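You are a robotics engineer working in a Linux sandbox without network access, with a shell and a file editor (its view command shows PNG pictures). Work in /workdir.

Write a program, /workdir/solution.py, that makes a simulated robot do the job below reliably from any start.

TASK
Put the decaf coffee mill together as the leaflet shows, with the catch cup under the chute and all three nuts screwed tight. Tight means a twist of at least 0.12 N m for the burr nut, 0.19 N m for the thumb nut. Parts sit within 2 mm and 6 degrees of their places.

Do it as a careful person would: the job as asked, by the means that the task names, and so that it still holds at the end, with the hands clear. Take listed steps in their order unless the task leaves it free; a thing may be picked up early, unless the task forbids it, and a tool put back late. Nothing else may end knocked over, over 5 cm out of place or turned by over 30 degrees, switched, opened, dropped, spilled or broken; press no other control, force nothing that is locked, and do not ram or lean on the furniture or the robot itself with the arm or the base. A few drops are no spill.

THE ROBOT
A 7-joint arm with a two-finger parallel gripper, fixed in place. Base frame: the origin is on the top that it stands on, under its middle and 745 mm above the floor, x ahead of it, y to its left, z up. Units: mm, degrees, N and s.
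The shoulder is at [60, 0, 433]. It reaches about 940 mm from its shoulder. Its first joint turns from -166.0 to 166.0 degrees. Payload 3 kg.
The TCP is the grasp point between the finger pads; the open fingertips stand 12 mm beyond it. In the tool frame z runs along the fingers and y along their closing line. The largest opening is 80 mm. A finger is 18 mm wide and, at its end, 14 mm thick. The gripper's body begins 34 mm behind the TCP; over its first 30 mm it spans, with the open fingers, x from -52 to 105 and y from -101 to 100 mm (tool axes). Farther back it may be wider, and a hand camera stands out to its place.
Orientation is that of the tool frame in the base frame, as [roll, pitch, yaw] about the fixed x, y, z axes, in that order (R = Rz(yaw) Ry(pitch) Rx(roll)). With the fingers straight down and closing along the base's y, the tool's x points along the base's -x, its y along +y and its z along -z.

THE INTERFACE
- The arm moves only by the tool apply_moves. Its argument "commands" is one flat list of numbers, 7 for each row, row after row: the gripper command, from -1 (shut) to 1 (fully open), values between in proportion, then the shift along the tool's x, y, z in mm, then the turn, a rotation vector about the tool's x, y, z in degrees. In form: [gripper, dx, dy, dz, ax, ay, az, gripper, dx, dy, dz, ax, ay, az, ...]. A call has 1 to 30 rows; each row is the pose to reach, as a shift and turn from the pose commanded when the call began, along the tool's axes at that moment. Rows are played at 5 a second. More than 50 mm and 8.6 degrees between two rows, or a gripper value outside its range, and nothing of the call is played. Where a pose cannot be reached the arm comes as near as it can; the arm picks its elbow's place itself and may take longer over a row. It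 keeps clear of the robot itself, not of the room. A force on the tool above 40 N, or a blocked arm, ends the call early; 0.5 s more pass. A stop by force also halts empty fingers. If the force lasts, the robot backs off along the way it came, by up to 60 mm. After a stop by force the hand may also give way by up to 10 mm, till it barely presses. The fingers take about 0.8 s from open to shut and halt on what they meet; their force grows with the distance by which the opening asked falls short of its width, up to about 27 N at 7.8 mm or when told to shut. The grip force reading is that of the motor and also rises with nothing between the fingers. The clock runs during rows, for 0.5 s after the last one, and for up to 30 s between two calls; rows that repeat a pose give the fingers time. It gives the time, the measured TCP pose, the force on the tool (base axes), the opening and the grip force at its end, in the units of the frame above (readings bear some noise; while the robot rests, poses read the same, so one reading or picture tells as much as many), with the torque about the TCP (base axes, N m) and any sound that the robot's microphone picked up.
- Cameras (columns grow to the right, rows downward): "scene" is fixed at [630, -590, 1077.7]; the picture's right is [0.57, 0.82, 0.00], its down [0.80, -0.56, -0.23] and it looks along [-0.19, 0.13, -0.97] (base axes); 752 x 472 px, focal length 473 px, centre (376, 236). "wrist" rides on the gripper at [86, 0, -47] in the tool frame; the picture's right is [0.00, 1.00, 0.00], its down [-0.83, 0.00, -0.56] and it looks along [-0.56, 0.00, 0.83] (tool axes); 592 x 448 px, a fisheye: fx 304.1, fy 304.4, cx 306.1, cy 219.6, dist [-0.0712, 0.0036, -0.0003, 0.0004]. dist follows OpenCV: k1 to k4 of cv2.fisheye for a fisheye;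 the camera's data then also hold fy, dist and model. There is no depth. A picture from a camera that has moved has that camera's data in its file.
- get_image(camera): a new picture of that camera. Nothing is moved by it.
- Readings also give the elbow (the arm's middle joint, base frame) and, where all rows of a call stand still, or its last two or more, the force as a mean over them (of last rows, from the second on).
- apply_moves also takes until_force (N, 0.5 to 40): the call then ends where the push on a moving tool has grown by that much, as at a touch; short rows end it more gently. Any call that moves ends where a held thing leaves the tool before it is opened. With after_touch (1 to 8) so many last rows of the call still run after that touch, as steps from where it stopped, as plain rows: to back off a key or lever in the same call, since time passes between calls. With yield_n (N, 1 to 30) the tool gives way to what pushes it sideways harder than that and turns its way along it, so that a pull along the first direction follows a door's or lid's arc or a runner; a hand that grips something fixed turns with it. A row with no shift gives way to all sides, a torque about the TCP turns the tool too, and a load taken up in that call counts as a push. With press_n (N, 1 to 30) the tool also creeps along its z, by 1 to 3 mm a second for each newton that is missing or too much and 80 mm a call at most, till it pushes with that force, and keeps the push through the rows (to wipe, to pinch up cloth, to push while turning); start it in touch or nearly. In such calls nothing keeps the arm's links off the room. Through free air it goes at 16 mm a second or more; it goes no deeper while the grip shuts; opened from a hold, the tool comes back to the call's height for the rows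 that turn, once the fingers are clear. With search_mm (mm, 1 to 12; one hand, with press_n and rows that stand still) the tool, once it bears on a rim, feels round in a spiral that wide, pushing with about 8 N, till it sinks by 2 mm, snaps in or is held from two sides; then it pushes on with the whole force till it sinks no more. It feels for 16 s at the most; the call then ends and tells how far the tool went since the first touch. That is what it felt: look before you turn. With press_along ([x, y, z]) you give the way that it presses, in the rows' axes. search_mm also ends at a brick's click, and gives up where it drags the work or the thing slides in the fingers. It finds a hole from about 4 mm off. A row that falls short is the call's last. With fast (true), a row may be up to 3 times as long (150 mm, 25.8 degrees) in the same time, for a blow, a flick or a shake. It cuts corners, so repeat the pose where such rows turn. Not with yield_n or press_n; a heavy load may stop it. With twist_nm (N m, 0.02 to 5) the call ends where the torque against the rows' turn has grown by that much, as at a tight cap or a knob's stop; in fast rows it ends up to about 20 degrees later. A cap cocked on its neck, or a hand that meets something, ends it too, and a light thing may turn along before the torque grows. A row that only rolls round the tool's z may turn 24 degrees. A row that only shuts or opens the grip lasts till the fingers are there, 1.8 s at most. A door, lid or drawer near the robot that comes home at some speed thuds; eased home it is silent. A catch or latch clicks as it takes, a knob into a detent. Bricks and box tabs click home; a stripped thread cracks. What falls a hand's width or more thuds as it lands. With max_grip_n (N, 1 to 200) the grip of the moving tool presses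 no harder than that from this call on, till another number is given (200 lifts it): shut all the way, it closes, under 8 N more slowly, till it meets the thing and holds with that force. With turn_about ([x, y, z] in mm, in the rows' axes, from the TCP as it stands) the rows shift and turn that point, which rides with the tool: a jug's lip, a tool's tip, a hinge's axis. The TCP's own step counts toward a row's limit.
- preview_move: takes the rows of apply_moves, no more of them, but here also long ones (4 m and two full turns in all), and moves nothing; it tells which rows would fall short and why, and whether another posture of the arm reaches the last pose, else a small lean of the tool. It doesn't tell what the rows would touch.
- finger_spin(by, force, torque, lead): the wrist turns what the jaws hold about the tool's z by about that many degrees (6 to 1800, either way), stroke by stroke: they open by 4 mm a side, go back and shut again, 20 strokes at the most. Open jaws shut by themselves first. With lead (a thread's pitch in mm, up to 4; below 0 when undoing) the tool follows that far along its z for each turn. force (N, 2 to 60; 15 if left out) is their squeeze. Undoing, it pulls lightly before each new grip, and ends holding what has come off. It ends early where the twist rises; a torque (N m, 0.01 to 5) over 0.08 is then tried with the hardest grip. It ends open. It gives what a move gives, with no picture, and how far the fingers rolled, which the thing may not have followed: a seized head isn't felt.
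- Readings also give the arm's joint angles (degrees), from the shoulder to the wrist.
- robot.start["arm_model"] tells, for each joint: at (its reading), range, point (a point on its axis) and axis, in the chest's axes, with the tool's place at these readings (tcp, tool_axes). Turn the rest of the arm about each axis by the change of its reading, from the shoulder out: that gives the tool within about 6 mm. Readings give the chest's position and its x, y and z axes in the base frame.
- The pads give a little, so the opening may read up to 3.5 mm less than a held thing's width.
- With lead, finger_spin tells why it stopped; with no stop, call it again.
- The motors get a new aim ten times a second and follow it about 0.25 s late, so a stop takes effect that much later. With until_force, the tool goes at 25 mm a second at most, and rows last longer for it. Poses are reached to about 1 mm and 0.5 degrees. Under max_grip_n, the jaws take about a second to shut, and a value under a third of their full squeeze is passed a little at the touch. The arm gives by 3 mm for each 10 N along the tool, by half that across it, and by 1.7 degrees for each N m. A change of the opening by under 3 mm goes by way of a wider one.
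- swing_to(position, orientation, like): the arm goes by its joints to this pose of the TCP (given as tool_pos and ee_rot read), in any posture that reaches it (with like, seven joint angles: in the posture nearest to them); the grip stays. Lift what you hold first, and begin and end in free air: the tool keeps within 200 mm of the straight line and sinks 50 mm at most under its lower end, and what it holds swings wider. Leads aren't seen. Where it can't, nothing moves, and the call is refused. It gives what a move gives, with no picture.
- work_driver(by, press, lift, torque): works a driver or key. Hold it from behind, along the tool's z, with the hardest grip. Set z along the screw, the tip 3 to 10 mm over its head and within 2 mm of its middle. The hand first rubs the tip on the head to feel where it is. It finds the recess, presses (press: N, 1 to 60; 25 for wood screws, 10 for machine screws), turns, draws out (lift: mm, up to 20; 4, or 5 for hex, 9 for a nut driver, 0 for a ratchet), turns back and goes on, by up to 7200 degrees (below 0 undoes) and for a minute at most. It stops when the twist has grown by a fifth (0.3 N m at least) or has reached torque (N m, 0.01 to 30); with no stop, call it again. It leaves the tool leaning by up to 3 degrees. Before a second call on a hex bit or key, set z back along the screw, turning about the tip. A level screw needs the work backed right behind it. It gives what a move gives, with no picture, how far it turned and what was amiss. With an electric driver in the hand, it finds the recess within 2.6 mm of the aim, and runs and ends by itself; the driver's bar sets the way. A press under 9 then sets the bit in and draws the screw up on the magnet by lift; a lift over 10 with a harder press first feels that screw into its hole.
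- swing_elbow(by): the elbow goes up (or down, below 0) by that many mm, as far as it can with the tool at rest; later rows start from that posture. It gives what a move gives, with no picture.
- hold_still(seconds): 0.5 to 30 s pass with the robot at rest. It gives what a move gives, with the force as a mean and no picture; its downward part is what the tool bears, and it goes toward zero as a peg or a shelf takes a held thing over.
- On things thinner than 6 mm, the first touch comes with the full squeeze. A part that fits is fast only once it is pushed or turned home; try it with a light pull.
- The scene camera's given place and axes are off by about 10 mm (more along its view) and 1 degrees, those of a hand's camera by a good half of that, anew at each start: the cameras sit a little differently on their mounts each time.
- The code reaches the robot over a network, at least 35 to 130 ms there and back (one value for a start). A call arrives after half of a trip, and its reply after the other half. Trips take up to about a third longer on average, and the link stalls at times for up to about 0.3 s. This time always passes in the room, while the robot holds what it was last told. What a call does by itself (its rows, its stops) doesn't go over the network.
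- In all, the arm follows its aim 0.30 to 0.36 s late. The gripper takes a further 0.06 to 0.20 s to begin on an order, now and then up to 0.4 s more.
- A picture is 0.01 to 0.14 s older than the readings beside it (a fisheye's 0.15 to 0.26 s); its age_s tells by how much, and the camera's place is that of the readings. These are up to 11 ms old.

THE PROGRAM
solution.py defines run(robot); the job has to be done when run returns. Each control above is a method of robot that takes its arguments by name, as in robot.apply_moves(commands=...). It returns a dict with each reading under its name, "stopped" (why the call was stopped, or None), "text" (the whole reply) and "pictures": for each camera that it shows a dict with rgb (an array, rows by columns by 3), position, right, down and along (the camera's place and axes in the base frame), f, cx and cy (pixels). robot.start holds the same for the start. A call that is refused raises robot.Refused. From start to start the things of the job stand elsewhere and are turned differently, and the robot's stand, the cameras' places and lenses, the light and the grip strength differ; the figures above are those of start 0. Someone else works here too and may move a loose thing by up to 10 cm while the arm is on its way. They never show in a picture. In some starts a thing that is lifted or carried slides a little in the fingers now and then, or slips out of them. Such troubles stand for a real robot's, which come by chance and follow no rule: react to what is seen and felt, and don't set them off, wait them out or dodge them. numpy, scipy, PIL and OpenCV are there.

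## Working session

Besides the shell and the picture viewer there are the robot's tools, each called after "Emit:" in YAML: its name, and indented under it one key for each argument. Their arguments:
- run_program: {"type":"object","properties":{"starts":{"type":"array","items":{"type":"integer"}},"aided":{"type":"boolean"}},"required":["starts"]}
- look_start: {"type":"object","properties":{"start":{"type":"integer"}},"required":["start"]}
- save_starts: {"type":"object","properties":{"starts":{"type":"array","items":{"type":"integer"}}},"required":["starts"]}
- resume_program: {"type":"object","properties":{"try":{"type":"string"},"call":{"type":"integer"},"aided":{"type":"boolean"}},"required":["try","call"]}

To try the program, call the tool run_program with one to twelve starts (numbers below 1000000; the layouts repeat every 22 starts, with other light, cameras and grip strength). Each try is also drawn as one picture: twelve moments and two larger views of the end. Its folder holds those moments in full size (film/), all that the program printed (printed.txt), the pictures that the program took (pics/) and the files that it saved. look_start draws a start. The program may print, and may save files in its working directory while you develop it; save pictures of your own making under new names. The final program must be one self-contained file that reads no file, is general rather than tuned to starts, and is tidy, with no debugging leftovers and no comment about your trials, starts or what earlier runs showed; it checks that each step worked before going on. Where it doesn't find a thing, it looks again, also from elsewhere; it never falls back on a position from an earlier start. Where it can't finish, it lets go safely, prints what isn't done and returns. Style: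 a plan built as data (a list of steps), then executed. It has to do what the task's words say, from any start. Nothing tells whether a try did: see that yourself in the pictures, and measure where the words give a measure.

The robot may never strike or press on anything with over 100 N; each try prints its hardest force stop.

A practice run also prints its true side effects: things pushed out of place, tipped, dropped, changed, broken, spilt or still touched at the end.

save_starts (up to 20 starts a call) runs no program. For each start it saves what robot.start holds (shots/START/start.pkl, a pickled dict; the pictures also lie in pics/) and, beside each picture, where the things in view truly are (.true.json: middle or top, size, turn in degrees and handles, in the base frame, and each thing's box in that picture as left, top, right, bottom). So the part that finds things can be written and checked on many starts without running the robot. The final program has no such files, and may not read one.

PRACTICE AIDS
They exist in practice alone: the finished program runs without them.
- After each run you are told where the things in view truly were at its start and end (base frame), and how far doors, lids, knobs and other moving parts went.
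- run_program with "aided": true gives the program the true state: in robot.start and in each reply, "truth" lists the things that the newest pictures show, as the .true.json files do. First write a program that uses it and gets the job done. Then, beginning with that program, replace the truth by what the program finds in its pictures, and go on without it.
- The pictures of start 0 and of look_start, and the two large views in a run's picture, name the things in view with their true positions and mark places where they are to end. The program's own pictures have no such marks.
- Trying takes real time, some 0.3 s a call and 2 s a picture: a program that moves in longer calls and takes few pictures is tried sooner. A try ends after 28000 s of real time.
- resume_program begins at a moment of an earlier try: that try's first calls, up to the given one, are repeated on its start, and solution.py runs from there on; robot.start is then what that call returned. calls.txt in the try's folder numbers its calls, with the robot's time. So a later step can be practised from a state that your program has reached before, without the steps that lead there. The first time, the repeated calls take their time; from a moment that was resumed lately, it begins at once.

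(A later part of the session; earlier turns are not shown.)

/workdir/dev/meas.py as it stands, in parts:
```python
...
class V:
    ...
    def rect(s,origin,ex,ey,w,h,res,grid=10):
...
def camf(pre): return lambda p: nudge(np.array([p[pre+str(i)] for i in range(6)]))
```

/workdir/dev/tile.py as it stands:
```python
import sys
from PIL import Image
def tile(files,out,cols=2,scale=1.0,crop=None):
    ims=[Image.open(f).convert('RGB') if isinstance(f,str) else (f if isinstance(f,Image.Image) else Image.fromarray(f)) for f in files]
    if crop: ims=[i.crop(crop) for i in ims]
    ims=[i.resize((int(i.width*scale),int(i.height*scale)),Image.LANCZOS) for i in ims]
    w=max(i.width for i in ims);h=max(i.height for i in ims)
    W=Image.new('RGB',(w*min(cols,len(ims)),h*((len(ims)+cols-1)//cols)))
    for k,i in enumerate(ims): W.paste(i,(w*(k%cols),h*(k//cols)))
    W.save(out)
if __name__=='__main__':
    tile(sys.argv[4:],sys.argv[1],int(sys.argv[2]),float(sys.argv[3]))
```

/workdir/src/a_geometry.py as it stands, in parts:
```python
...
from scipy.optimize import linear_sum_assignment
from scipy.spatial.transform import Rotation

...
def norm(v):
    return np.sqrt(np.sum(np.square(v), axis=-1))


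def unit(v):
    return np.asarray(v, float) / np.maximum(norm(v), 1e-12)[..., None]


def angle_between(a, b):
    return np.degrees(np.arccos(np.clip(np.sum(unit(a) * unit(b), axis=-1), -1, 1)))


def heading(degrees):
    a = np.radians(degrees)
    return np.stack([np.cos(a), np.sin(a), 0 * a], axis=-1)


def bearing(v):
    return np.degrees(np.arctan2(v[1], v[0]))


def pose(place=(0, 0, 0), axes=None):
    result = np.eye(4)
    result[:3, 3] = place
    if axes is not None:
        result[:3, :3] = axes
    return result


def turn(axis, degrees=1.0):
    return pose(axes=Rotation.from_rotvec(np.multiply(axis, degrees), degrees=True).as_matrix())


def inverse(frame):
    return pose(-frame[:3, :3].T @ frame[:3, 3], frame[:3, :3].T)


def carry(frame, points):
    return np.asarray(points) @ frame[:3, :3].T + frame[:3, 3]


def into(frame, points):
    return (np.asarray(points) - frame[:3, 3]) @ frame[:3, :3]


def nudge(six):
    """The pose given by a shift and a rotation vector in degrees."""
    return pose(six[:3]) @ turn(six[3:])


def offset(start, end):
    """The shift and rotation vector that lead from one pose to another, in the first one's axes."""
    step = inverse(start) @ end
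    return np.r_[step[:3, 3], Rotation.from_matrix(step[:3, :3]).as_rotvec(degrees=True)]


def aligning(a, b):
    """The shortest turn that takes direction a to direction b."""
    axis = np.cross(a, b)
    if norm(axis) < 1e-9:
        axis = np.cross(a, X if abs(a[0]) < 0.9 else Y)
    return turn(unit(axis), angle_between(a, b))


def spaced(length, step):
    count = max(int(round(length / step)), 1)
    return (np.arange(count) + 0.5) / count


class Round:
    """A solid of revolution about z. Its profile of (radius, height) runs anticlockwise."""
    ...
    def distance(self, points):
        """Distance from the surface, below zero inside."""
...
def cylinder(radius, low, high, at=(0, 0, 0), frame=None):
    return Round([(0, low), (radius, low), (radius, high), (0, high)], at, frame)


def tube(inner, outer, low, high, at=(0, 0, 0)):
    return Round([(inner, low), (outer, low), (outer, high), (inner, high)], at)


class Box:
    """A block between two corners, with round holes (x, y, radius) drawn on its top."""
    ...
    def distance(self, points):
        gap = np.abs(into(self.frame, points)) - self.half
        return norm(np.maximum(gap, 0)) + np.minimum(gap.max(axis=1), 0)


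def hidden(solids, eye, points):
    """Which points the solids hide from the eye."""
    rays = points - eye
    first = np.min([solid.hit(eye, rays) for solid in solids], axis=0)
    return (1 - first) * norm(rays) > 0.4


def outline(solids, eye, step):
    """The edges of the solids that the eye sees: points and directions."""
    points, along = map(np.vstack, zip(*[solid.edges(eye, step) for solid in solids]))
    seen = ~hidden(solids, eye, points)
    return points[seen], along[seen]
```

Emit:
run_program:
  starts: [16]
  aided: true

```text
start 16: the program ran to its end; ended at 57 s after 41 calls; force stops 0; side effects: none; picture: runs/006_start16/film.png
truly, at the start (base frame, mm): catch cup middle [480.0, 309.0, 43.0], turned 138.0 degrees; sweeper wheel middle [437.0, 257.0, 20.0], turned -36.0 degrees; cone burr middle [236.0, 243.0, 22.0], turned 161.0 degrees; burr chamber middle [316.0, 92.0, 28.0], turned 123.0 degrees; ring burr middle [184.0, 330.0, 23.0], turned -105.0 degrees; bridge plate middle [442.0, 534.0, 28.0], turned 45.0 degrees; spring middle [561.0, 303.0, 23.0], turned 135.0 degrees; spring middle [386.0, 610.0, 7.0], turned 11.0 degrees; hopper middle [289.0, 584.0, 28.0], turned -132.0 degrees; hopper lid middle [658.0, 513.0, 28.0], turned 13.0 degrees; burr nut middle [285.0, 472.0, 20.0], turned 135.0 degrees; thumb nut middle [411.0, 651.0, 7.0], turned 167.0 degrees; thumb nut middle [562.0, 627.0, 19.0], turned 179.0 degrees; mill base middle [354.0, 388.0, 100.0], turned 45.0 degrees; blue parts board middle [382.0, 361.0, 14.0], turned 45.0 degrees
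truly, at the end (base frame, mm): catch cup middle [480.0, 309.0, 43.0], turned 138.0 degrees; sweeper wheel middle [437.0, 257.0, 20.0], turned -36.0 degrees; cone burr middle [236.0, 243.0, 22.0], turned 161.0 degrees; burr chamber middle [316.0, 92.0, 28.0], turned 123.0 degrees; ring burr middle [184.0, 330.0, 23.0], turned -105.0 degrees; bridge plate middle [442.0, 534.0, 28.0], turned 45.0 degrees; spring middle [561.0, 303.0, 23.0], turned 135.0 degrees; spring middle [386.0, 610.0, 7.0], turned 11.0 degrees; hopper middle [289.0, 584.0, 28.0], turned -132.0 degrees; hopper lid middle [658.0, 513.0, 28.0], turned 13.0 degrees; burr nut middle [285.0, 472.0, 20.0], turned 135.0 degrees; thumb nut middle [411.0, 651.0, 7.0], turned 167.0 degrees; thumb nut middle [562.0, 627.0, 19.0], turned 179.0 degrees
e': [289.0, 584.0, 28.0], 'size': [60.0, 60.0, 79.0], 'yaw': -132.0, 'tilt': 76, 'foot_top_z': [-16.0, 71.0]}, {'name': 'hopper lid', 'centre': [658.0, 513.0, 28.0], 'size': [60.0, 60.0, 31.0], 'yaw': 13.0, 'tilt': 0, 'foot_top_z': [12.0, 43.0]}, {'name': 'burr nut', 'centre': [285.0, 472.0, 20.0], 'size': [22.0, 22.0, 16.0], 'yaw': 135.0, 'tilt': 0, 'foot_top_z': [12.0, 28.0]}, {'name': 'thumb nut', 'centre': [411.0, 651.0, 7.0], 'size': [26.0, 25.0, 14.0], 'yaw': 167.0, 'tilt': 180, 'foot_top_z': [0.0, 14.0]}, {'name': 'thumb nut', 'centre': [562.0, 627.0, 19.0], 'size': [26.0, 25.0, 14.0], 'yaw': 179.0, 'tilt': 0, 'foot_top_z': [12.0, 26.0]}], 'pictures': {}}
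time_s: 48.9
tool_pos: [499.7, -0.6, 349.6]
ee_rot: [179.9, -0.2, -179.9]
contact_force: [0.6, 0.0, -0.5]
wrist_torque: [0.01, 0.01, -0.01]
gripper_width: 0.0
gripper_force: 32.9
joint angles: [-0.3, -11.9, 0.2, 145.0, 0.2, 47.1, -0.3]
elbow: [76.3, 1.2, 758.3]
chest position: [0.2, 0.1, 433.2]
chest axes: [[1.0, 0.0, 0.0], [0.0, 1.0, 0.0], [0.0, 0.0, 1.0]]
time_s: 50.6
tool_pos: [499.7, -0.4, 350.4]
ee_rot: [179.9, 0.3, -179.9]
contact_force: [0.0, 0.6, 0.0]
wrist_torque: [-0.03, 0.01, -0.01]
gripper_width: 0.0
gripper_force: 33.6
joint angles: [22.2, -13.1, -22.4, 145.2, -6.7, 46.9, 4.9]
elbow: [74.4, -28.2, 758.9]
chest position: [0.2, 0.1, 433.2]
chest axes: [[1.0, 0.0, 0.0], [0.0, 1.0, 0.0], [0.0, 0.0, 1.0]]
time_s: 53.6
tool_pos: [399.5, -300.5, 349.6]
ee_rot: [179.7, -0.2, 100.2]
contact_force: [-0.1, -0.3, 0.8]
wrist_torque: [0.02, 0.0, 0.02]
gripper_width: 0.0
gripper_force: 32.7
joint angles: [-47.5, -9.7, 5.9, 142.7, 1.8, 46.9, 36.9]
elbow: [86.4, -14.4, 757.0]
chest position: [0.2, 0.1, 433.2]
chest axes: [[1.0, -0.0001, 0.0], [0.0001, 1.0, 0.0], [0.0, 0.0, 1.0]]
time_s: 55.0
tool_pos: [399.7, -300.2, 349.6]
ee_rot: [179.7, -0.2, 100.2]
contact_force: [-1.0, -0.3, 1.2]
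wrist_torque: [-0.01, 0.0, -0.02]
gripper_width: 0.0
gripper_force: 33.2
joint angles: [-60.2, -10.2, 18.6, 142.7, 4.8, 47.1, 34.7]
elbow: [95.3, -6.0, 757.9]
chest position: [0.2, 0.1, 433.2]
chest axes: [[1.0, 0.0, 0.0], [0.0, 1.0, 0.0], [0.0, 0.0, 1.0]]
time_s: 57.1
tool_pos: [600.5, -99.6, 250.1]
ee_rot: [-180.0, -0.2, 100.0]
contact_force: [0.1, 0.5, -0.4]
wrist_torque: [0.01, 0.04, 0.01]
gripper_width: 0.0
gripper_force: 33.4
joint angles: [-21.2, 16.0, 10.6, 127.3, -4.4, 37.1, 72.6]
elbow: [220.0, -45.0, 714.3]
chest position: [0.2, 0.1, 433.2]
chest axes: [[1.0, 0.0001, 0.0], [-0.0001, 1.0, 0.0], [0.0, 0.0, 1.0]]
```

```bash
cd /workdir; head -10 runs/006_start16/printed.txt | sed "s/'truth'.*//" | cut -c1-700; cat > dev/m5.py <<'EOF'
from meas import *
S=pickle.load(open('runs/006_start16/shots.pkl','rb'))
ims=[]
for s in S:
    if s[0] in 'abcd':
        v=V(s[1]); R=s[3]
        if s[0] in 'ad': ims.append(v.rect(s[2]+100*Z,R[:,1],Z,260,300,0.5))
        else: ims.append(v.rect(s[2]+100*Z,R[:,0],Z,260,300,0.5))
    if s[0] in 'ef' and 'dist' not in s[1]:
        v=V(s[1]); R=s[3]; ims.append(v.rect(s[2]-R[:,2]*(40 if s[0]=='e' else -12),R[:,1],R[:,0],260,300,0.5))
tile(ims,'v/a.png',3)
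tile([s[1]['rgb'] for s in S if 'dist' in s[1]][::2],'v/b.png',1,2,(60,280,550,448))
EOF
python3 dev/m5.py
```

```text
STOP time_s: 30.5
tool_pos: [856.7, 274.6, 451.3]
ee_rot: [-17.4, 89.8, 28.5]
contact_force: [-0.5, 0.4, 0.5]
wrist_torque: [0.0, -0.01, 0.0]
gripper_width: 79.7
gripper_force: 0.0
joint angles: [61.0, 62.1, -68.7, 87.1, 158.7, 63.4, -109.6]
elbow: [267.1, 218.7, 555.5]
joints allow a turn about the tool's z of: [250.0, -100.0]
```

View /workdir/v/a.png

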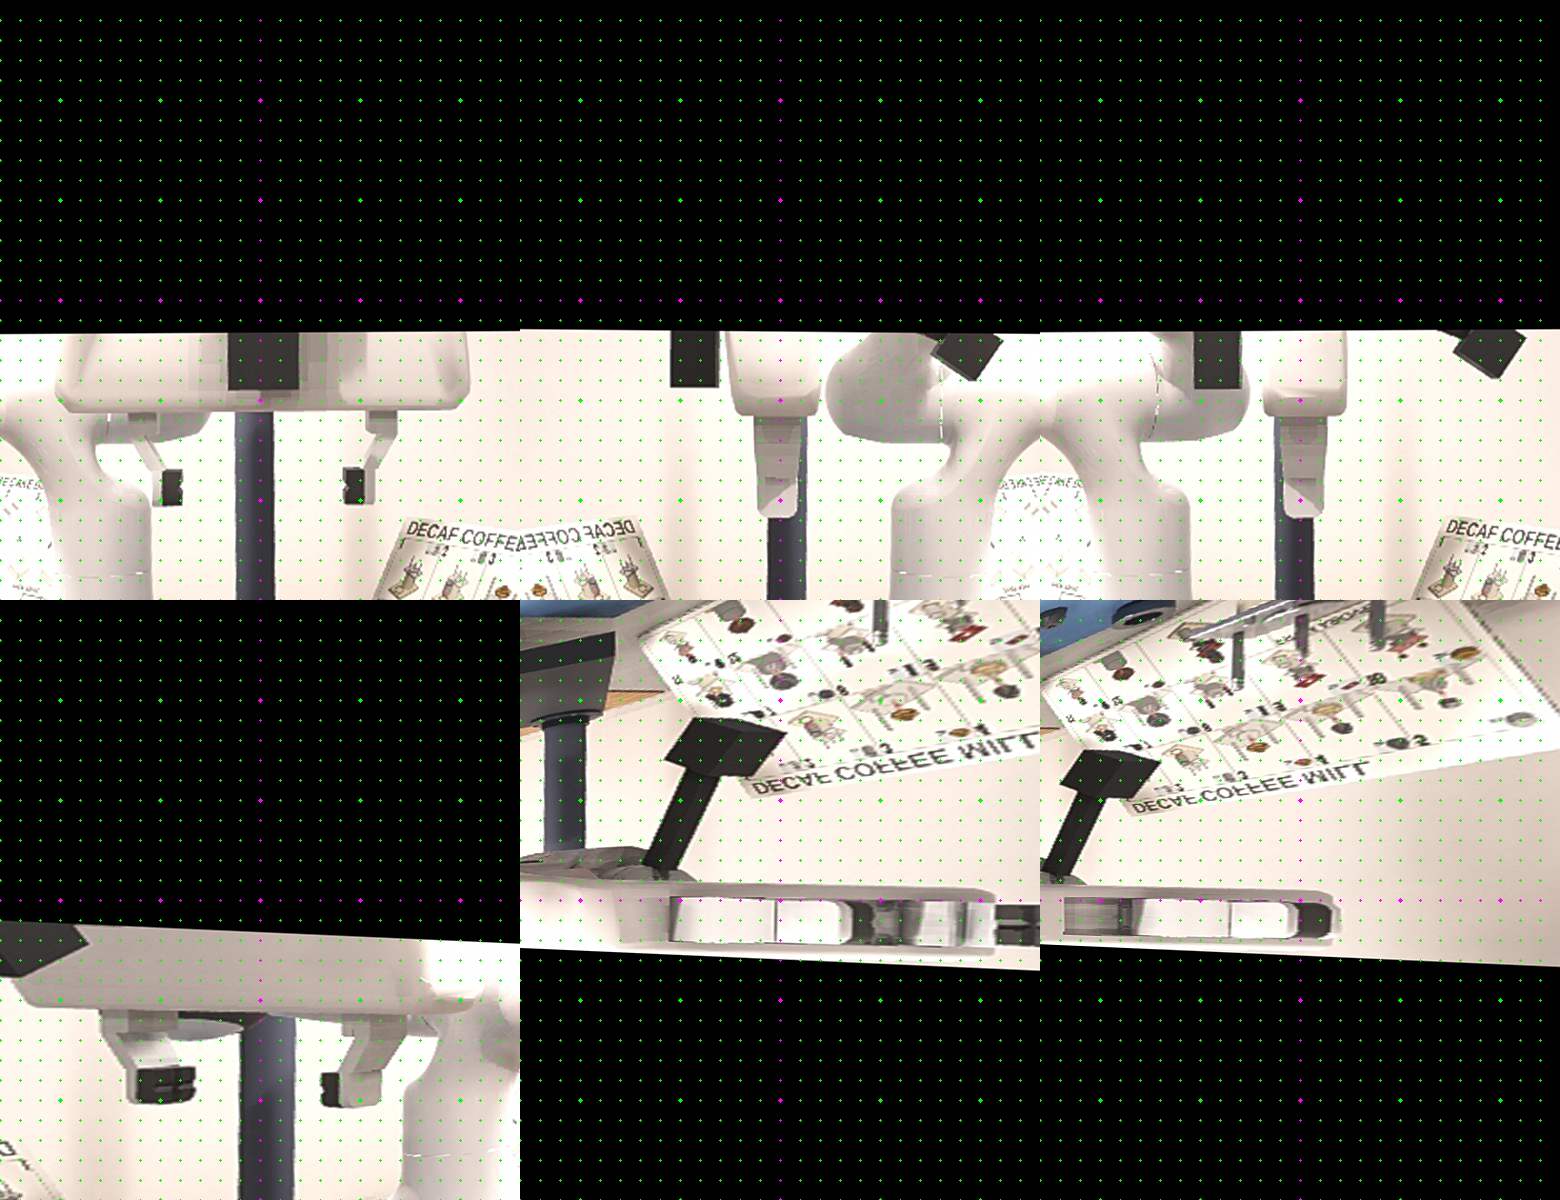

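View /workdir/v/b.png

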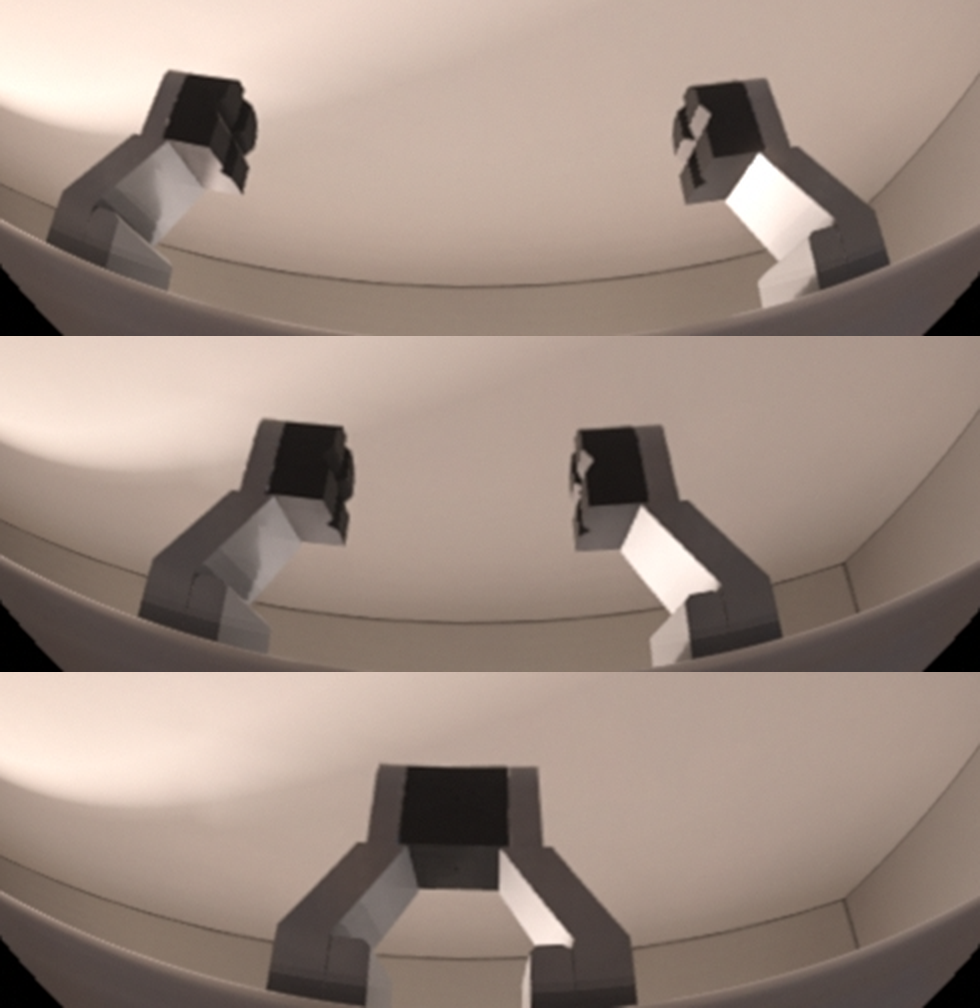

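```bash
cd /workdir; grep -a "reach\|short" runs/006_start16/printed.txt | sed "s/'truth'.*//" | cut -c1-900; cat > dev/m6.py <<'EOF'
from meas import *
ims=[]
for s in (1,4,8,15,19,20):
    v=V(pickle.load(open(f'shots/{s}/start.pkl','rb'))['pictures']['scene'])
    ims.append(v.rect([0,0,100],X,Y,520,520,1,20))
tile(ims,'v/a.png',3)
S=pickle.load(open('runs/005_start11/shots.pkl','rb'))
vs=[V(s[1]) for s in S]; p=pickle.load(open('v/par1.pkl','rb'))
T=pose([p['x'],p['y'],0])@turn(Z,135)
st=[]
for v in vs:
    v.frame=v.given@camf('c')(p); v.rgb=v.rgb.copy(); v.rgb[305:]=0
    im=v.rect(carry(T,[0,-70,12]),T[:3,0],T[:3,1],760,340,0.5,0).astype(np.float32); im[im.sum(2)<10]=np.nan; st.append(im.astype(np.float16))
im=np.nan_to_num(np.concatenate([np.nanmedian(np.array([s[k:k+68] for s in st],np.float32),0) for k in range(0,680,68)])).astype(np.uint8)
for a in range(-350,351,50):
    for b in range(-200,51,50): cv2.circle(im,(int((a+380)*2),int((100-b)*2)),2,(0,255,0) if a and b else (255,0,255),-1)
tile([im],'v/b.png')
EOF
python3 dev/m6.py 2>&1 | tail -3
```

```text
{'stopped': None, 'text': 'every row is in reach', 'every row is in reach': '', 
{'stopped': None, 'text': 'every row is in reach', 'every row is in reach': '', 
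```

View /workdir/v/a.png

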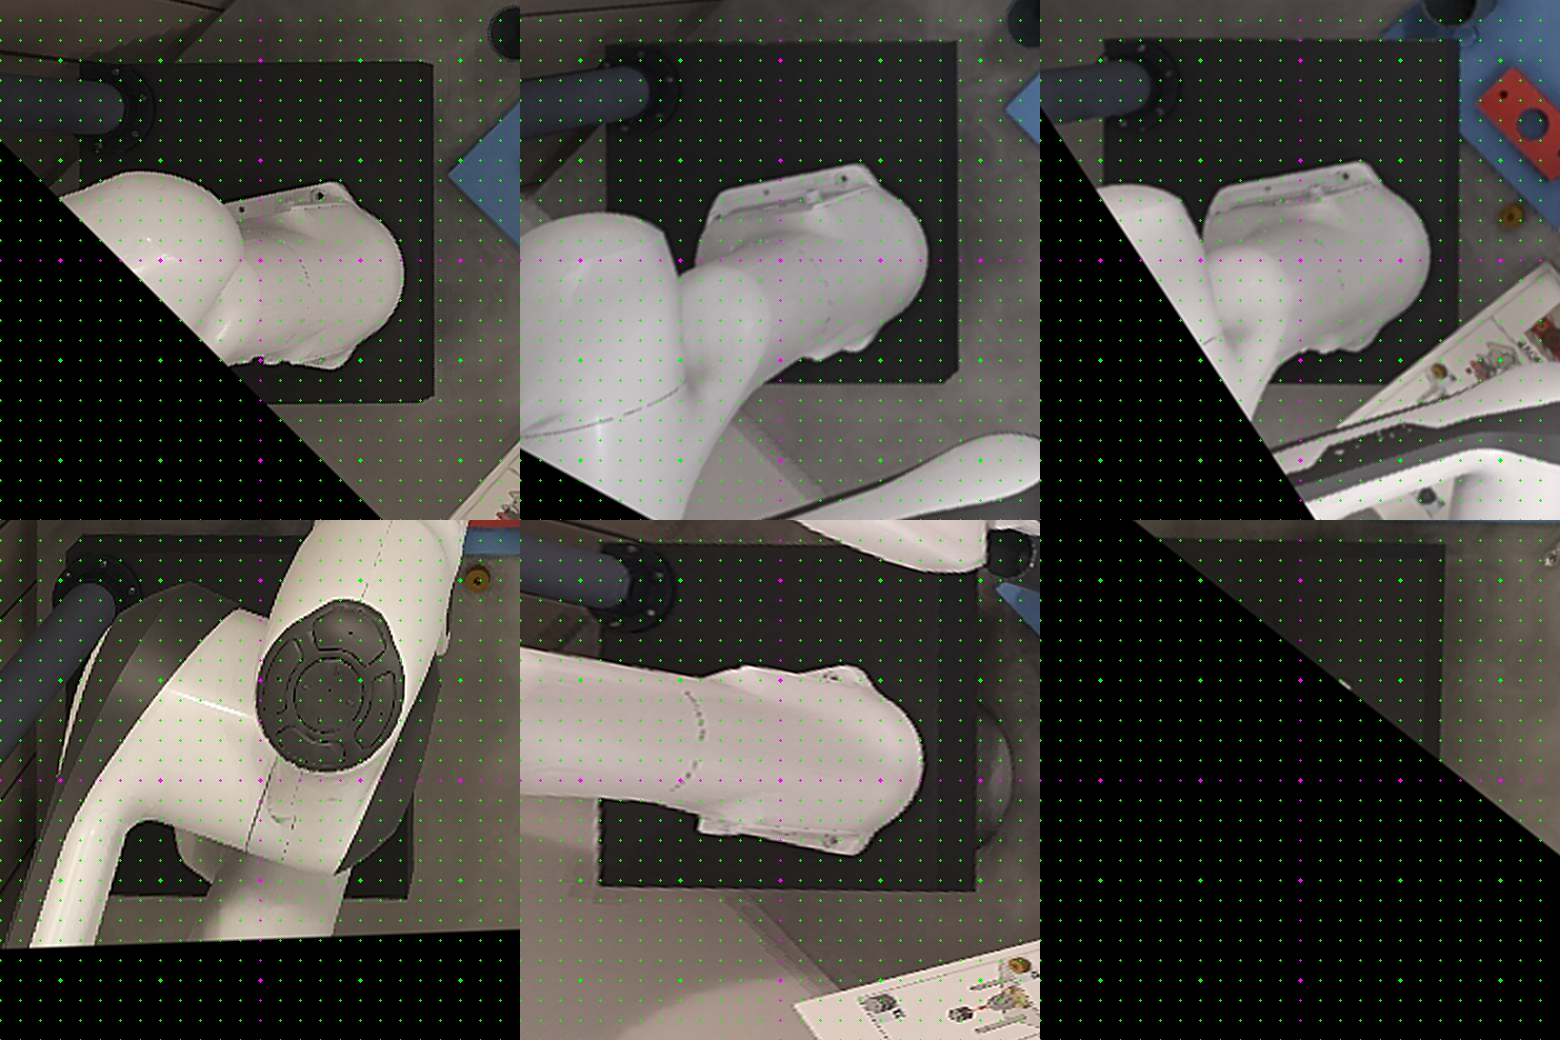

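View /workdir/v/b.png

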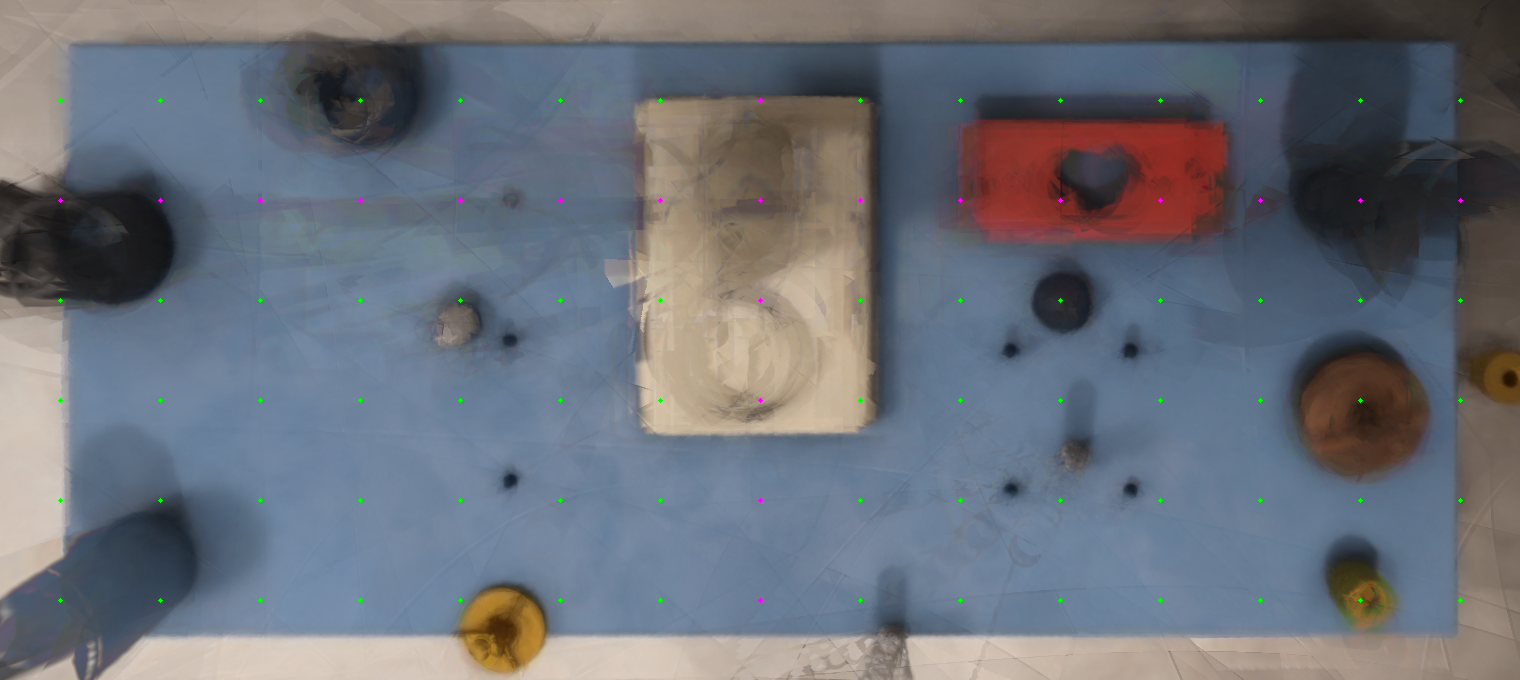

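```bash
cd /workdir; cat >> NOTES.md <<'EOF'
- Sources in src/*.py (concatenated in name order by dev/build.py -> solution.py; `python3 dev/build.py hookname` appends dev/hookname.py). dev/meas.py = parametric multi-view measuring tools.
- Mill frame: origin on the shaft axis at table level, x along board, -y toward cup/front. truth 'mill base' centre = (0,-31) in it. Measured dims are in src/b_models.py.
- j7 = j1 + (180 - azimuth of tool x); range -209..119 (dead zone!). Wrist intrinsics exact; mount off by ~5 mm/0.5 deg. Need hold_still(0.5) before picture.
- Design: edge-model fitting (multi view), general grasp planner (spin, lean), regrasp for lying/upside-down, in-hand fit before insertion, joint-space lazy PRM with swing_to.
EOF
cat > src/b_models.py <<'EOF'


# ---------------------------------------------------------------------------------------------
# Models of the things
# ---------------------------------------------------------------------------------------------

# The mill's frame: the origin is on the table under the shaft, x runs along the board, and the
# cup stands toward -y.
BOARD_TOP, BASE_TOP, DECK_TOP, BOSS_TOP, SHAFT_TOP, POST_TOP = 12, 24, 120, 125, 176, 187
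POST_X, CUP_Y = 44, -72
BOARD_MIDDLE, BOARD_HALF = np.array([0, -70, 0]), np.array([349, 149, 0])


def stud(x, top):
    return Round([(0, DECK_TOP), (4, DECK_TOP), (3.9, top - 1.7), (2.9, top), (0, top)], (x, 0, 0))


BOARD = [Box(BOARD_MIDDLE - BOARD_HALF, BOARD_MIDDLE + BOARD_HALF + BOARD_TOP * Z)]
PEGS = [cylinder(radius, BOARD_TOP, top, (x, y, 0)) for x, y, radius, top in (
    (-125, 0, 3.5, 22), (-125, -70, 3.5, 24), (-125, -140, 3.5, 20), (125, -75, 3.5, 28),
    (185, -75, 3.5, 28), (125, -145, 3.5, 20), (185, -145, 3.5, 20), (285, 10, 12.5, 20))]
RESTS = [Box((x - 4, -15, BOARD_TOP), (x + 4, 35, 24)) for x in (135, 195)]
MILL = [
    Box((-59.7, -111.5, BOARD_TOP), (59.7, 49.7, BASE_TOP)),
    tube(27, 30.6, BASE_TOP, 27, (0, CUP_Y, 0)),
    cylinder(37.9, BASE_TOP, 112.5),
    Box((-57.4, -35.5, 112.5), (57.4, 35.5, DECK_TOP - 0.6)),
    cylinder(22.7, DECK_TOP, BOSS_TOP - 0.3),
    stud(0, SHAFT_TOP), stud(-POST_X, POST_TOP), stud(POST_X, POST_TOP),
    Box((11, -35.7, DECK_TOP), (16, -30.7, 129)), Box((-16, -35.7, DECK_TOP), (-11, -30.7, 129)),
]
SWITCH = [Box((36, -10, 60), (46, 10, 100))]
LEAFLET = [Box((-210, 0, 0), (210, 303, -3), pose((0, -96, 3)) @ turn(X, 60))]
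ROBOT_PLATE = [Box((-187, -122, 66), (161, 222, 100)), cylinder(112, 0, 66)]
ROBOT_TRUNK = [Round([(0, 100), (76, 100), (62, 240), (62, 480), (0, 480)], (60, 0, 0)),
               Box((-100, -97, 100), (90, 97, 130)), cylinder(45, 100, 1200, (-140, 175, 0))]

# In the tool's frame.
HAND_CAMERA = pose((86, 0, -47), np.array([[0, 1, 0], [-0.8273, 0, -0.5618], [-0.5618, 0, 0.8273]]).T)
HAND_BODY = [Box((-22, -101, -34), (22, 101, -48)), Box((-31, -103, -48), (31, 103, -108)),
             Box((-53, -18, -46), (-31, 18, -104)), Box((74, -16, -49), (108, 16, -84)),
             Box((31, -8, -68), (80, 8, -108))]


def fingers(opening):
    """Pad, crank and root of each finger."""
    solids = []
    for side in (turn(Z, 0), turn(Z, 180)):
        face = side @ pose((0, opening / 2, 0))
        solids += [Box((-9, 0, -6), (9, 14.5, 12), face),
                   Box((-10, -4, 0), (10, 3.5, -21), face @ pose((0, 12, -6)) @ turn(X, 31)),
                   Box((-10.5, 11, -22), (10.5, 26.5, -34), face)]
    return solids
EOF
cat > src/d_sight.py <<'EOF'


# ---------------------------------------------------------------------------------------------
# Pictures, and fitting models to them
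# ---------------------------------------------------------------------------------------------

def sample(image, pixels):
    """The image between its pixels."""
    flat = np.clip(pixels.reshape(len(pixels), -1, 2), -9999, 9999).astype(np.float32)
    values = cv2.remap(image, flat, None, cv2.INTER_LINEAR)
    return values.reshape(pixels.shape[:-1] + image.shape[2:])


class View:
    """A picture with its camera. `mount` corrects the place that the robot gives for the camera."""

    BINS = 8

    def __init__(self, picture, mount=np.eye(4), opening=80):
        self.rgb = np.ascontiguousarray(picture["rgb"], np.uint8)
        self.size = np.array(self.rgb.shape[1::-1])
        axes = np.array([picture["right"], picture["down"], picture["along"]], float).T
        self.given = pose(picture["position"], Rotation.from_matrix(axes).as_matrix())
        self.focal = np.array([picture["f"], picture.get("fy", picture["f"])])
        self.centre = np.array([picture["cx"], picture["cy"]])
        self.bend = np.r_[picture["dist"][::-1], 1] if "dist" in picture else None
        self.tool = self.given @ inverse(HAND_CAMERA)
        self.opening = opening
        self.edge_maps = {}
        self.remount(mount)

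    def remount(self, mount):
        self.frame = self.given @ mount
        self.eye = self.frame[:3, 3]
        grid = np.mgrid[1.5:self.size[1]:4, 1.5:self.size[0]:4][::-1].transpose(1, 2, 0)
        free = np.ones(grid.shape[:2], bool)
        if self.bend is not None:
            far = into(self.tool, self.eye + 500 * self.rays(grid.reshape(-1, 2)))
            hand = hidden(fingers(self.opening) + HAND_BODY[:1], into(self.tool, self.eye), far)
            free = ~hand.reshape(free.shape) & (norm(grid - self.centre) < 0.97 * self.focal[0])
        free = cv2.resize(free.astype(np.uint8), tuple(self.size), interpolation=cv2.INTER_NEAREST)
        self.free = cv2.erode(free, np.ones((9, 9)), borderValue=0)

    def project(self, points, frame=None):
        local = into(self.frame if frame is None else frame, points)
        if self.bend is None:
            scale = 1 / np.maximum(local[..., 2], 1e-3)
        else:
            across = np.maximum(norm(local[..., :2]), 1e-9)
            theta = np.minimum(np.arctan2(across, local[..., 2]), 1.5)
            scale = theta * np.polyval(self.bend, theta * theta) / across
        return local[..., :2] * scale[..., None] * self.focal + self.centre

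    def rays(self, pixels):
        flat = (pixels - self.centre) / self.focal
        out = np.maximum(norm(flat), 1e-9)
        theta = np.arctan(out)
        for _ in range(0 if self.bend is None else 8):
            theta = out / np.polyval(self.bend, theta * theta)
        local = np.concatenate([flat * (np.sin(theta) / out)[..., None], np.cos(theta)[..., None]], -1)
        return local @ self.frame[:3, :3].T

    def index(self, pixels):
        column, row = np.moveaxis(np.clip(pixels + 0.5, 0, self.size - 1).astype(np.int32), -1, 0)
        return row, column

    def shows(self, points, screens=()):
        """Which points are in the picture, hidden neither by the hand nor by the screening bodies."""
        seen = self.free[self.index(self.project(points))] > 0
        for body in screens:
            seen[seen] = ~body.hides(self.eye, points[seen])
        return seen

    def grain(self, point):
        """The size of a pixel at that point."""
        return norm(point - self.eye) / self.focal[0]

    def trace(self, body, spacing, screens=()):
        """A body's visible outline: its points, their pixels and the normals in the picture."""
        step = spacing * self.grain(body.middle)
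        points, along = outline(body.solids, into(body.frame, self.eye), step)
        points, along = carry(body.frame, points), along @ body.frame[:3, :3].T
        seen = self.shows(points, screens)
        points, along = points[seen], along[seen]
        pixels = self.project(points)
        return points, pixels, unit(self.project(points + 0.1 * along) - pixels)[:, ::-1] * (1, -1)

    def edge_map(self, slack):
        """For each direction, how clearly an edge runs within `slack` pixels, from 0 to 255."""
        if slack not in self.edge_maps:
            image = cv2.GaussianBlur(self.rgb.astype(np.float32), (0, 0), 0.7)
            dx, dy = (cv2.Scharr(image, -1, *order) / 32 for order in ((1, 0), (0, 1)))
            level = 1.5 + cv2.blur(image.mean(axis=2), (5, 5)) / 40
            strongest = np.sqrt(np.sum(dx * dx + dy * dy, axis=2)) + 1e-3
            crisp = np.clip(strongest / cv2.dilate(strongest, np.ones((3, 3))), 0, 1) ** 4
            excess = np.maximum(strongest - 0.5 * cv2.blur(np.minimum(strongest, 3 * level), (9, 9)), 0)
            clear = crisp * excess ** 2 / (excess ** 2 + level ** 2)
            maps = []
            for way in heading(180 * np.arange(self.BINS) / self.BINS).astype(np.float32):
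                agree = np.clip(norm(dx * way[0] + dy * way[1]) / strongest / 0.97, 0, 1) ** 8
                wide = cv2.dilate(255 * clear * agree, np.ones((2 * slack + 1,) * 2))
                maps.append(cv2.GaussianBlur(wide, (0, 0), 0.4 + 0.4 * slack).astype(np.uint8))
            self.edge_maps[slack] = np.array(maps)
        return self.edge_maps[slack]

    def edge_votes(self, body, shifts, slack, spacing, screens=()):
        """The edge evidence summed along the body's outline for each shift, and the most possible."""
        points, pixels, normals = self.trace(body, spacing, screens)
        bins = np.round(bearing(normals.T) * self.BINS / 180).astype(int) % self.BINS
        if body.reach < 0.3 * norm(body.middle - self.eye):
            moved = self.project(body.middle + shifts) - self.project(body.middle)
            pixels = pixels.astype(np.float32) + moved[:, None].astype(np.float32)
        else:
            pixels = self.project(points + shifts[:, None])
        return self.edge_map(slack)[(bins, *self.index(pixels))].sum(axis=1) / 255, len(points)

    def nearest_edges(self, pixels, normals, span):
        """How far along each normal the likeliest edge lies, and a weight for how clear it is."""
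        steps = np.arange(-span - 1, span + 1.01, 0.5)
        line = pixels[:, None] + steps[:, None] * normals[:, None]
        side = (normals[:, ::-1] * (1, -1))[:, None]
        image = self.rgb.astype(np.float32)
        profile = np.mean([sample(image, line + k * side) for k in (-1.2, 0, 1.2)], axis=0)
        profile = ndimage.gaussian_filter1d(profile, 0.8, axis=1, mode="nearest")
        slope = norm(profile[:, 2:] - profile[:, :-2])
        peak = (slope[:, 1:-1] >= slope[:, 2:]) & (slope[:, 1:-1] > slope[:, :-2])
        merit = peak * np.sqrt(slope[:, 1:-1]) * np.exp(-0.5 * (steps[2:-2] / (0.6 * span)) ** 2)
        best, rows = merit.argmax(axis=1), np.arange(len(pixels))
        before, top, after = (slope[rows, best + k] for k in range(3))
        shift = np.clip(0.25 * (before - after) / np.minimum(before - 2 * top + after, -1e-6), -0.5, 0.5)
        level = 1.5 + profile.mean(axis=(1, 2)) / 40
        return steps[best + 2] + shift, peak.any(axis=1) * np.clip((top / level - 0.6) / 1.5, 0, 1)


@dataclass(eq=False)
class Body:
    """Solids at a pose in the base frame."""
    solids: list
    frame: np.ndarray = field(default_factory=lambda: np.eye(4))

    def __post_init__(self):
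        self.middles = carry(self.frame, [solid.middle for solid in self.solids])
        self.reaches = np.array([solid.reach for solid in self.solids])
        self.middle = self.middles[0]
        self.reach = np.max(norm(self.middles - self.middle) + self.reaches)

    def hides(self, eye, points):
        rays, toward = unit(points - eye), self.middles - eye
        miss = np.sum(toward ** 2, axis=1) - np.maximum(rays @ toward.T, 0) ** 2
        near = [solid for solid, met in zip(self.solids, (miss < self.reaches ** 2).any(axis=0)) if met]
        if not near:
            return np.zeros(len(points), bool)
        return hidden(near, into(self.frame, eye), into(self.frame, points))

    def clearance(self, points, radii, enough):
        """The least gap between the body and the balls, or `enough` if that is less."""
        low, high = points.min(axis=0), points.max(axis=0)
        apart = norm(self.middles - np.clip(self.middles, low, high)) - self.reaches - radii.max()
        for k in np.flatnonzero(apart < enough):
            near = norm(points - self.middles[k]) - radii < self.reaches[k] + enough
            if near.any():
                gaps = self.solids[k].distance(into(self.frame, points[near])) - radii[near]
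                enough = min(enough, gaps.min())
        return enough


def edge_score(views, body, shifts=np.zeros((1, 3)), slack=1, spacing=3, screens=()):
    """The share of the body's outline that the pictures show as edges, for each shift."""
    votes, most = zip(*[view.edge_votes(body, shifts, slack, spacing, screens) for view in views])
    return np.sum(votes, axis=0) / (sum(most) + 30 / spacing)


def edge_equations(view, body, span, screens=(), spacing=2.5):
    """For the outline's points: how many pixels each lies off its edge, how that changes as the
    point moves, and its weight."""
    points, pixels, normals = view.trace(body, spacing, screens)
    if not len(points):
        return points, points, np.zeros(0), np.zeros(0)
    slopes = np.stack([np.sum((view.project(points + 0.01 * axis) - pixels) * normals, axis=1)
                       for axis in (X, Y, Z)], axis=1) / 0.01
    return (points, slopes, *view.nearest_edges(pixels, normals, span))


def motion_terms(frame, points, slopes):
    """The same slopes for a shift and a turn (degrees) in the axes of a frame."""
    slopes = slopes @ frame[:3, :3]
    return np.hstack([slopes, np.radians(np.cross(into(frame, points), slopes))])


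def robust_step(terms, misses, weights, scale, stiffness, strain=0):
    """The step that cancels the misses, with no regard to outliers, held back by springs."""
    step = np.zeros(terms.shape[1])
    for widen in (3, 2, 1.5, 1, 1, 1):
        trust = weights / (1 + ((misses - terms @ step) / (widen * scale)) ** 2) ** 2
        step = np.linalg.solve(terms.T @ (terms * trust[:, None]) + np.diag(stiffness),
                               terms.T @ (trust * misses) - stiffness * strain)
    return step


def calibrate(views, mill, mount, spans):
    """Fits the mill's pose and the hand camera's mount together."""
    for span in spans:
        rows = []
        for view, solids in itertools.product(views, (MILL, BOARD)):
            screens = [Body(MILL, mill), Body(ROBOT_PLATE)] if solids is BOARD else []
            points, slopes, misses, weights = edge_equations(view, Body(solids, mill), span, screens, 4)
            rows.append((np.hstack([motion_terms(mill, points, slopes)[:, [0, 1, 5]],
                                    -motion_terms(view.frame, points, slopes)]), misses, weights))
        terms, misses, weights = map(np.concatenate, zip(*rows))
        step = robust_step(terms, misses, weights, 0.25 * span, np.array([1, 1, 5, 5, 5, 5, 50, 50, 50]))
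        mill, mount = mill @ pose((*step[:2], 0)) @ turn(Z, step[2]), mount @ nudge(step[3:])
        for view in views:
            view.remount(mount)
    return mill, mount


def lattice(*ranges):
    """All points with the given x, y and z."""
    return np.stack(np.meshgrid(*ranges, indexing="ij"), axis=-1).astype(float)


def find_board(views):
    """The pose of the blue board's middle, up to a half turn; None if too little of it shows."""
    cell, half = 5, 1100
    ground = lattice(np.arange(-half, half + 1, cell), np.arange(-half, half + 1, cell), [BOARD_TOP])[:, :, 0]
    blue, seen = np.zeros((2, *ground.shape[:2]), np.float32)
    for view in views:
        at = view.index(view.project(ground))
        r, g, b = np.moveaxis(view.rgb[at].astype(float), -1, 0)
        weight = view.free[at] / view.grain(ground) ** 3
        blue += weight * ((b - r > 0.14 * (b + r) + 4) & (g > r * 1.15))
        seen += weight
    evidence = np.where(seen > 0, np.minimum(2 * blue / (seen + 1e-9), 1) - 0.3, 0).astype(np.float32)
    length, depth = (2 * BOARD_HALF[:2] // cell) | 1
    best, frame = 0.3, None
    for yaw in np.arange(0, 180, 1.0):
        at = (carry(turn(Z, yaw), ground)[..., 1::-1] + half) / cell
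        score = cv2.blur(sample(evidence, at), (depth, length))
        if score.max() > best:
            best, frame = score.max(), turn(Z, yaw) @ pose(ground.reshape(-1, 3)[score.argmax()] * (1, 1, 0))
    return frame


def best_standing(views, solids, frame, xs, ys, yaws, slack, spacing):
    """The score and pose at which the solids match best, among shifts and turns on the table."""
    shifts = lattice(xs, ys, [0]).reshape(-1, 3) @ frame[:3, :3].T
    found = []
    for yaw in yaws:
        scores = edge_score(views, Body(solids, frame @ turn(Z, yaw)), shifts, slack, spacing)
        found.append((scores.max(), pose(shifts[scores.argmax()]) @ frame @ turn(Z, yaw)))
    return max(found, key=lambda entry: entry[0])


def around(half, step):
    return np.arange(-round(half / step), round(half / step) + 1) * step


def find_mill(views, board):
    """The mill's rough pose on the board."""
    tries = [best_standing(views, MILL, board @ turn(Z, half_turn) @ pose(-BOARD_MIDDLE),
                           around(24, 4), around(24, 4), (-2, 0, 2), 3, 6) for half_turn in (0, 180)]
    return max(tries, key=lambda entry: entry[0])[1]


def find_leaflet(views, mill):
    """The score and pose of the leaflet that stands behind the board."""
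    tries = [best_standing(views, LEAFLET, mill @ pose((x, 290, 0)), around(60, 10), around(130, 8),
                           around(30, 2), 3, 14) for x in around(480, 120)]
    tries = [best_standing(views, LEAFLET, frame, around(12, 2), around(12, 2), around(3, 0.5), 1, 8)
             for _, frame in tries]
    return max(tries, key=lambda entry: entry[0])
EOF
cat > src/f_arm.py <<'EOF'


# ---------------------------------------------------------------------------------------------
# The arm: kinematics, free space and moves
# ---------------------------------------------------------------------------------------------

class Trouble(Exception):
    """Something did not go as planned."""


class Kinematics:
    """The arm's joints as robot.start describes them. All methods take many postures at once."""

    def __init__(self, start):
        model, chest = start["arm_model"], np.array(start["chest position"])
        self.at, (self.low, self.high) = np.array(model["at"]), np.array(model["range"]).T
        self.points, self.axes = np.array(model["point"]) + chest, unit(model["axis"])
        axes = Rotation.from_matrix(np.array(model["tool_axes"]).T).as_matrix()
        self.tool = pose(model["tcp"] + chest, axes)
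        elbow, wrist, axis = self.points[3], self.points[4], self.axes
        balls = [(2, self.points[2] - k * axis[2], 70) for k in (0, 100)]
        balls += [(3, elbow + k * axis[3], 68) for k in (-55, 55)]
        balls += [(4, wrist - k * axis[4], 62) for k in (384, 300, 220)]
        balls += [(4, wrist - k * axis[4] + side * axis[5], 55) for k, out in ((150, 45), (75, 60), (0, 75))
                  for side in (-out, out)]
        balls += [(5, wrist, 58)]
        balls += [(6, carry(self.tool, (x, 0, z)), r)
                  for x, z, r in ((0, -240, 52), (0, -195, 52), (0, -145, 48), (-55, -130, 34))]
        self.ball_links, self.ball_points, self.ball_radii = map(np.array, zip(*balls))

    def links(self, joints):
        """How each link has moved from the described posture."""
        joints = np.atleast_2d(joints)
        turns = Rotation.from_rotvec(((joints - self.at)[..., None] * self.axes).reshape(-1, 3), degrees=True)
        steps = np.tile(np.eye(4), (len(joints), 7, 1, 1))
        steps[..., :3, :3] = turns.as_matrix().reshape(-1, 7, 3, 3)
        steps[..., :3, 3] = self.points - np.einsum("njab,jb->nja", steps[..., :3, :3], self.points)
        for k in range(1, 7):
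            steps[:, k] = steps[:, k - 1] @ steps[:, k]
        return steps

    def tools(self, joints):
        return self.links(joints)[:, 6] @ self.tool

    def balls(self, joints):
        links = self.links(joints)[:, self.ball_links]
        return np.einsum("njab,jb->nja", links[..., :3, :3], self.ball_points) + links[..., :3, 3]

    def solve(self, tools, seeds=None, margin=5):
        """Postures with the elbow up for the tool poses, and which of them reach their pose."""
        tools = np.asarray(tools).reshape(-1, 4, 4)
        if seeds is None:
            seeds = np.tile([0, 20, 0, 115, 0, 55, 0.0], (len(tools), 1))
            seeds[:, 0] = bearing((tools[:, :3, 3] - 200 * tools[:, :3, 2] - self.points[0]).T)
            yaw = np.degrees(np.arctan2(tools[:, 1, 0] + tools[:, 0, 1], tools[:, 0, 0] - tools[:, 1, 1]))
            mid_roll = (self.low[6] + self.high[6]) / 2
            seeds[:, 6] = (seeds[:, 0] - yaw - mid_roll) % 360 - 180 + mid_roll
        low, high = self.low + margin, self.high - margin
        joints = np.clip(np.broadcast_to(seeds, (len(tools), 7)), low, high)
        for ease in [1.0] * 22 + [0.0] * 8:
            links = self.links(joints)
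            now = links[:, 6] @ self.tool
            twist = Rotation.from_matrix(tools[:, :3, :3] @ now[:, :3, :3].transpose(0, 2, 1)).as_rotvec()
            miss = np.hstack([tools[:, :3, 3] - now[:, :3, 3], 300 * twist])
            axes = np.einsum("njab,jb->nja", links[..., :3, :3], self.axes)
            pivots = np.einsum("njab,jb->nja", links[..., :3, :3], self.points) + links[..., :3, 3]
            terms = np.radians(np.concatenate([np.cross(axes, now[:, None, :3, 3] - pivots), 300 * axes], 2))
            springs = ease * np.array([0, 0, 0.03, 0, 0.006, 0, 0])
            matrix = terms @ terms.transpose(0, 2, 1) + np.diag(springs + 0.03)
            pull = terms @ miss[..., None] - (springs * joints)[..., None]
            step = np.linalg.solve(matrix, pull)[..., 0]
            stuck = ((joints <= low) & (step < 0)) | ((joints >= high) & (step > 0))
            step = np.linalg.solve(matrix + 1e6 * stuck[..., None] * np.eye(7), pull)[..., 0]
            joints = np.clip(joints + step / np.maximum(np.abs(step).max(axis=1) / 20, 1)[:, None], low, high)
        return joints, (norm(miss) < 0.5) & (np.abs(joints[:, 2]) < 70) & (joints[:, 3] > 36)

    def strain(self, joints):
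        """Grows as a posture nears the joints' ends or leans the elbow."""
        room = np.minimum(joints - self.low, self.high - joints)
        room[..., 3] = np.minimum(room[..., 3], joints[..., 3] - 30)
        return (np.sum(np.maximum(1 - room / 20, 0) ** 2, axis=-1)
                + (joints[..., 2] / 40) ** 2 + (joints[..., 4] / 90) ** 2)


def skin(solids, step):
    """Points all over the solids' surfaces."""
    points = []
    for solid in solids:
        if isinstance(solid, Box):
            grid = lattice(*[np.linspace(-1, 1, int(2 * half / step) + 2) for half in solid.half])
            local = grid[np.abs(grid).max(axis=-1) == 1] * solid.half
        else:
            local = np.vstack([r * heading(360 * spaced(2 * np.pi * r + 3 * step, step)) + z * Z
                               for start, run in zip(solid.start, solid.run)
                               for r, z in np.linspace(start, start + run, int(norm(run) / step) + 1, False)])
        points.append(carry(solid.frame, local))
    return np.vstack(points)


def hand_balls(opening, step):
    """The hand's surface as small balls, whose radius is the gap that it has to keep."""
    tips, body = skin(fingers(opening), step), skin(HAND_BODY, 1.5 * step + 3)
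    return np.vstack([tips, body]), np.r_[np.full(len(tips), 0.8), np.full(len(body), 3.5)]


def clearance(bodies, frames, points, radii, enough):
    """The least gap between the bodies and the balls, which are put at each of the frames."""
    frames = np.asarray(frames).reshape(-1, 4, 4)
    radii = np.tile(np.broadcast_to(radii, len(points)), len(frames))
    points = (points @ frames[:, :3, :3].transpose(0, 2, 1) + frames[:, None, :3, 3]).reshape(-1, 3)
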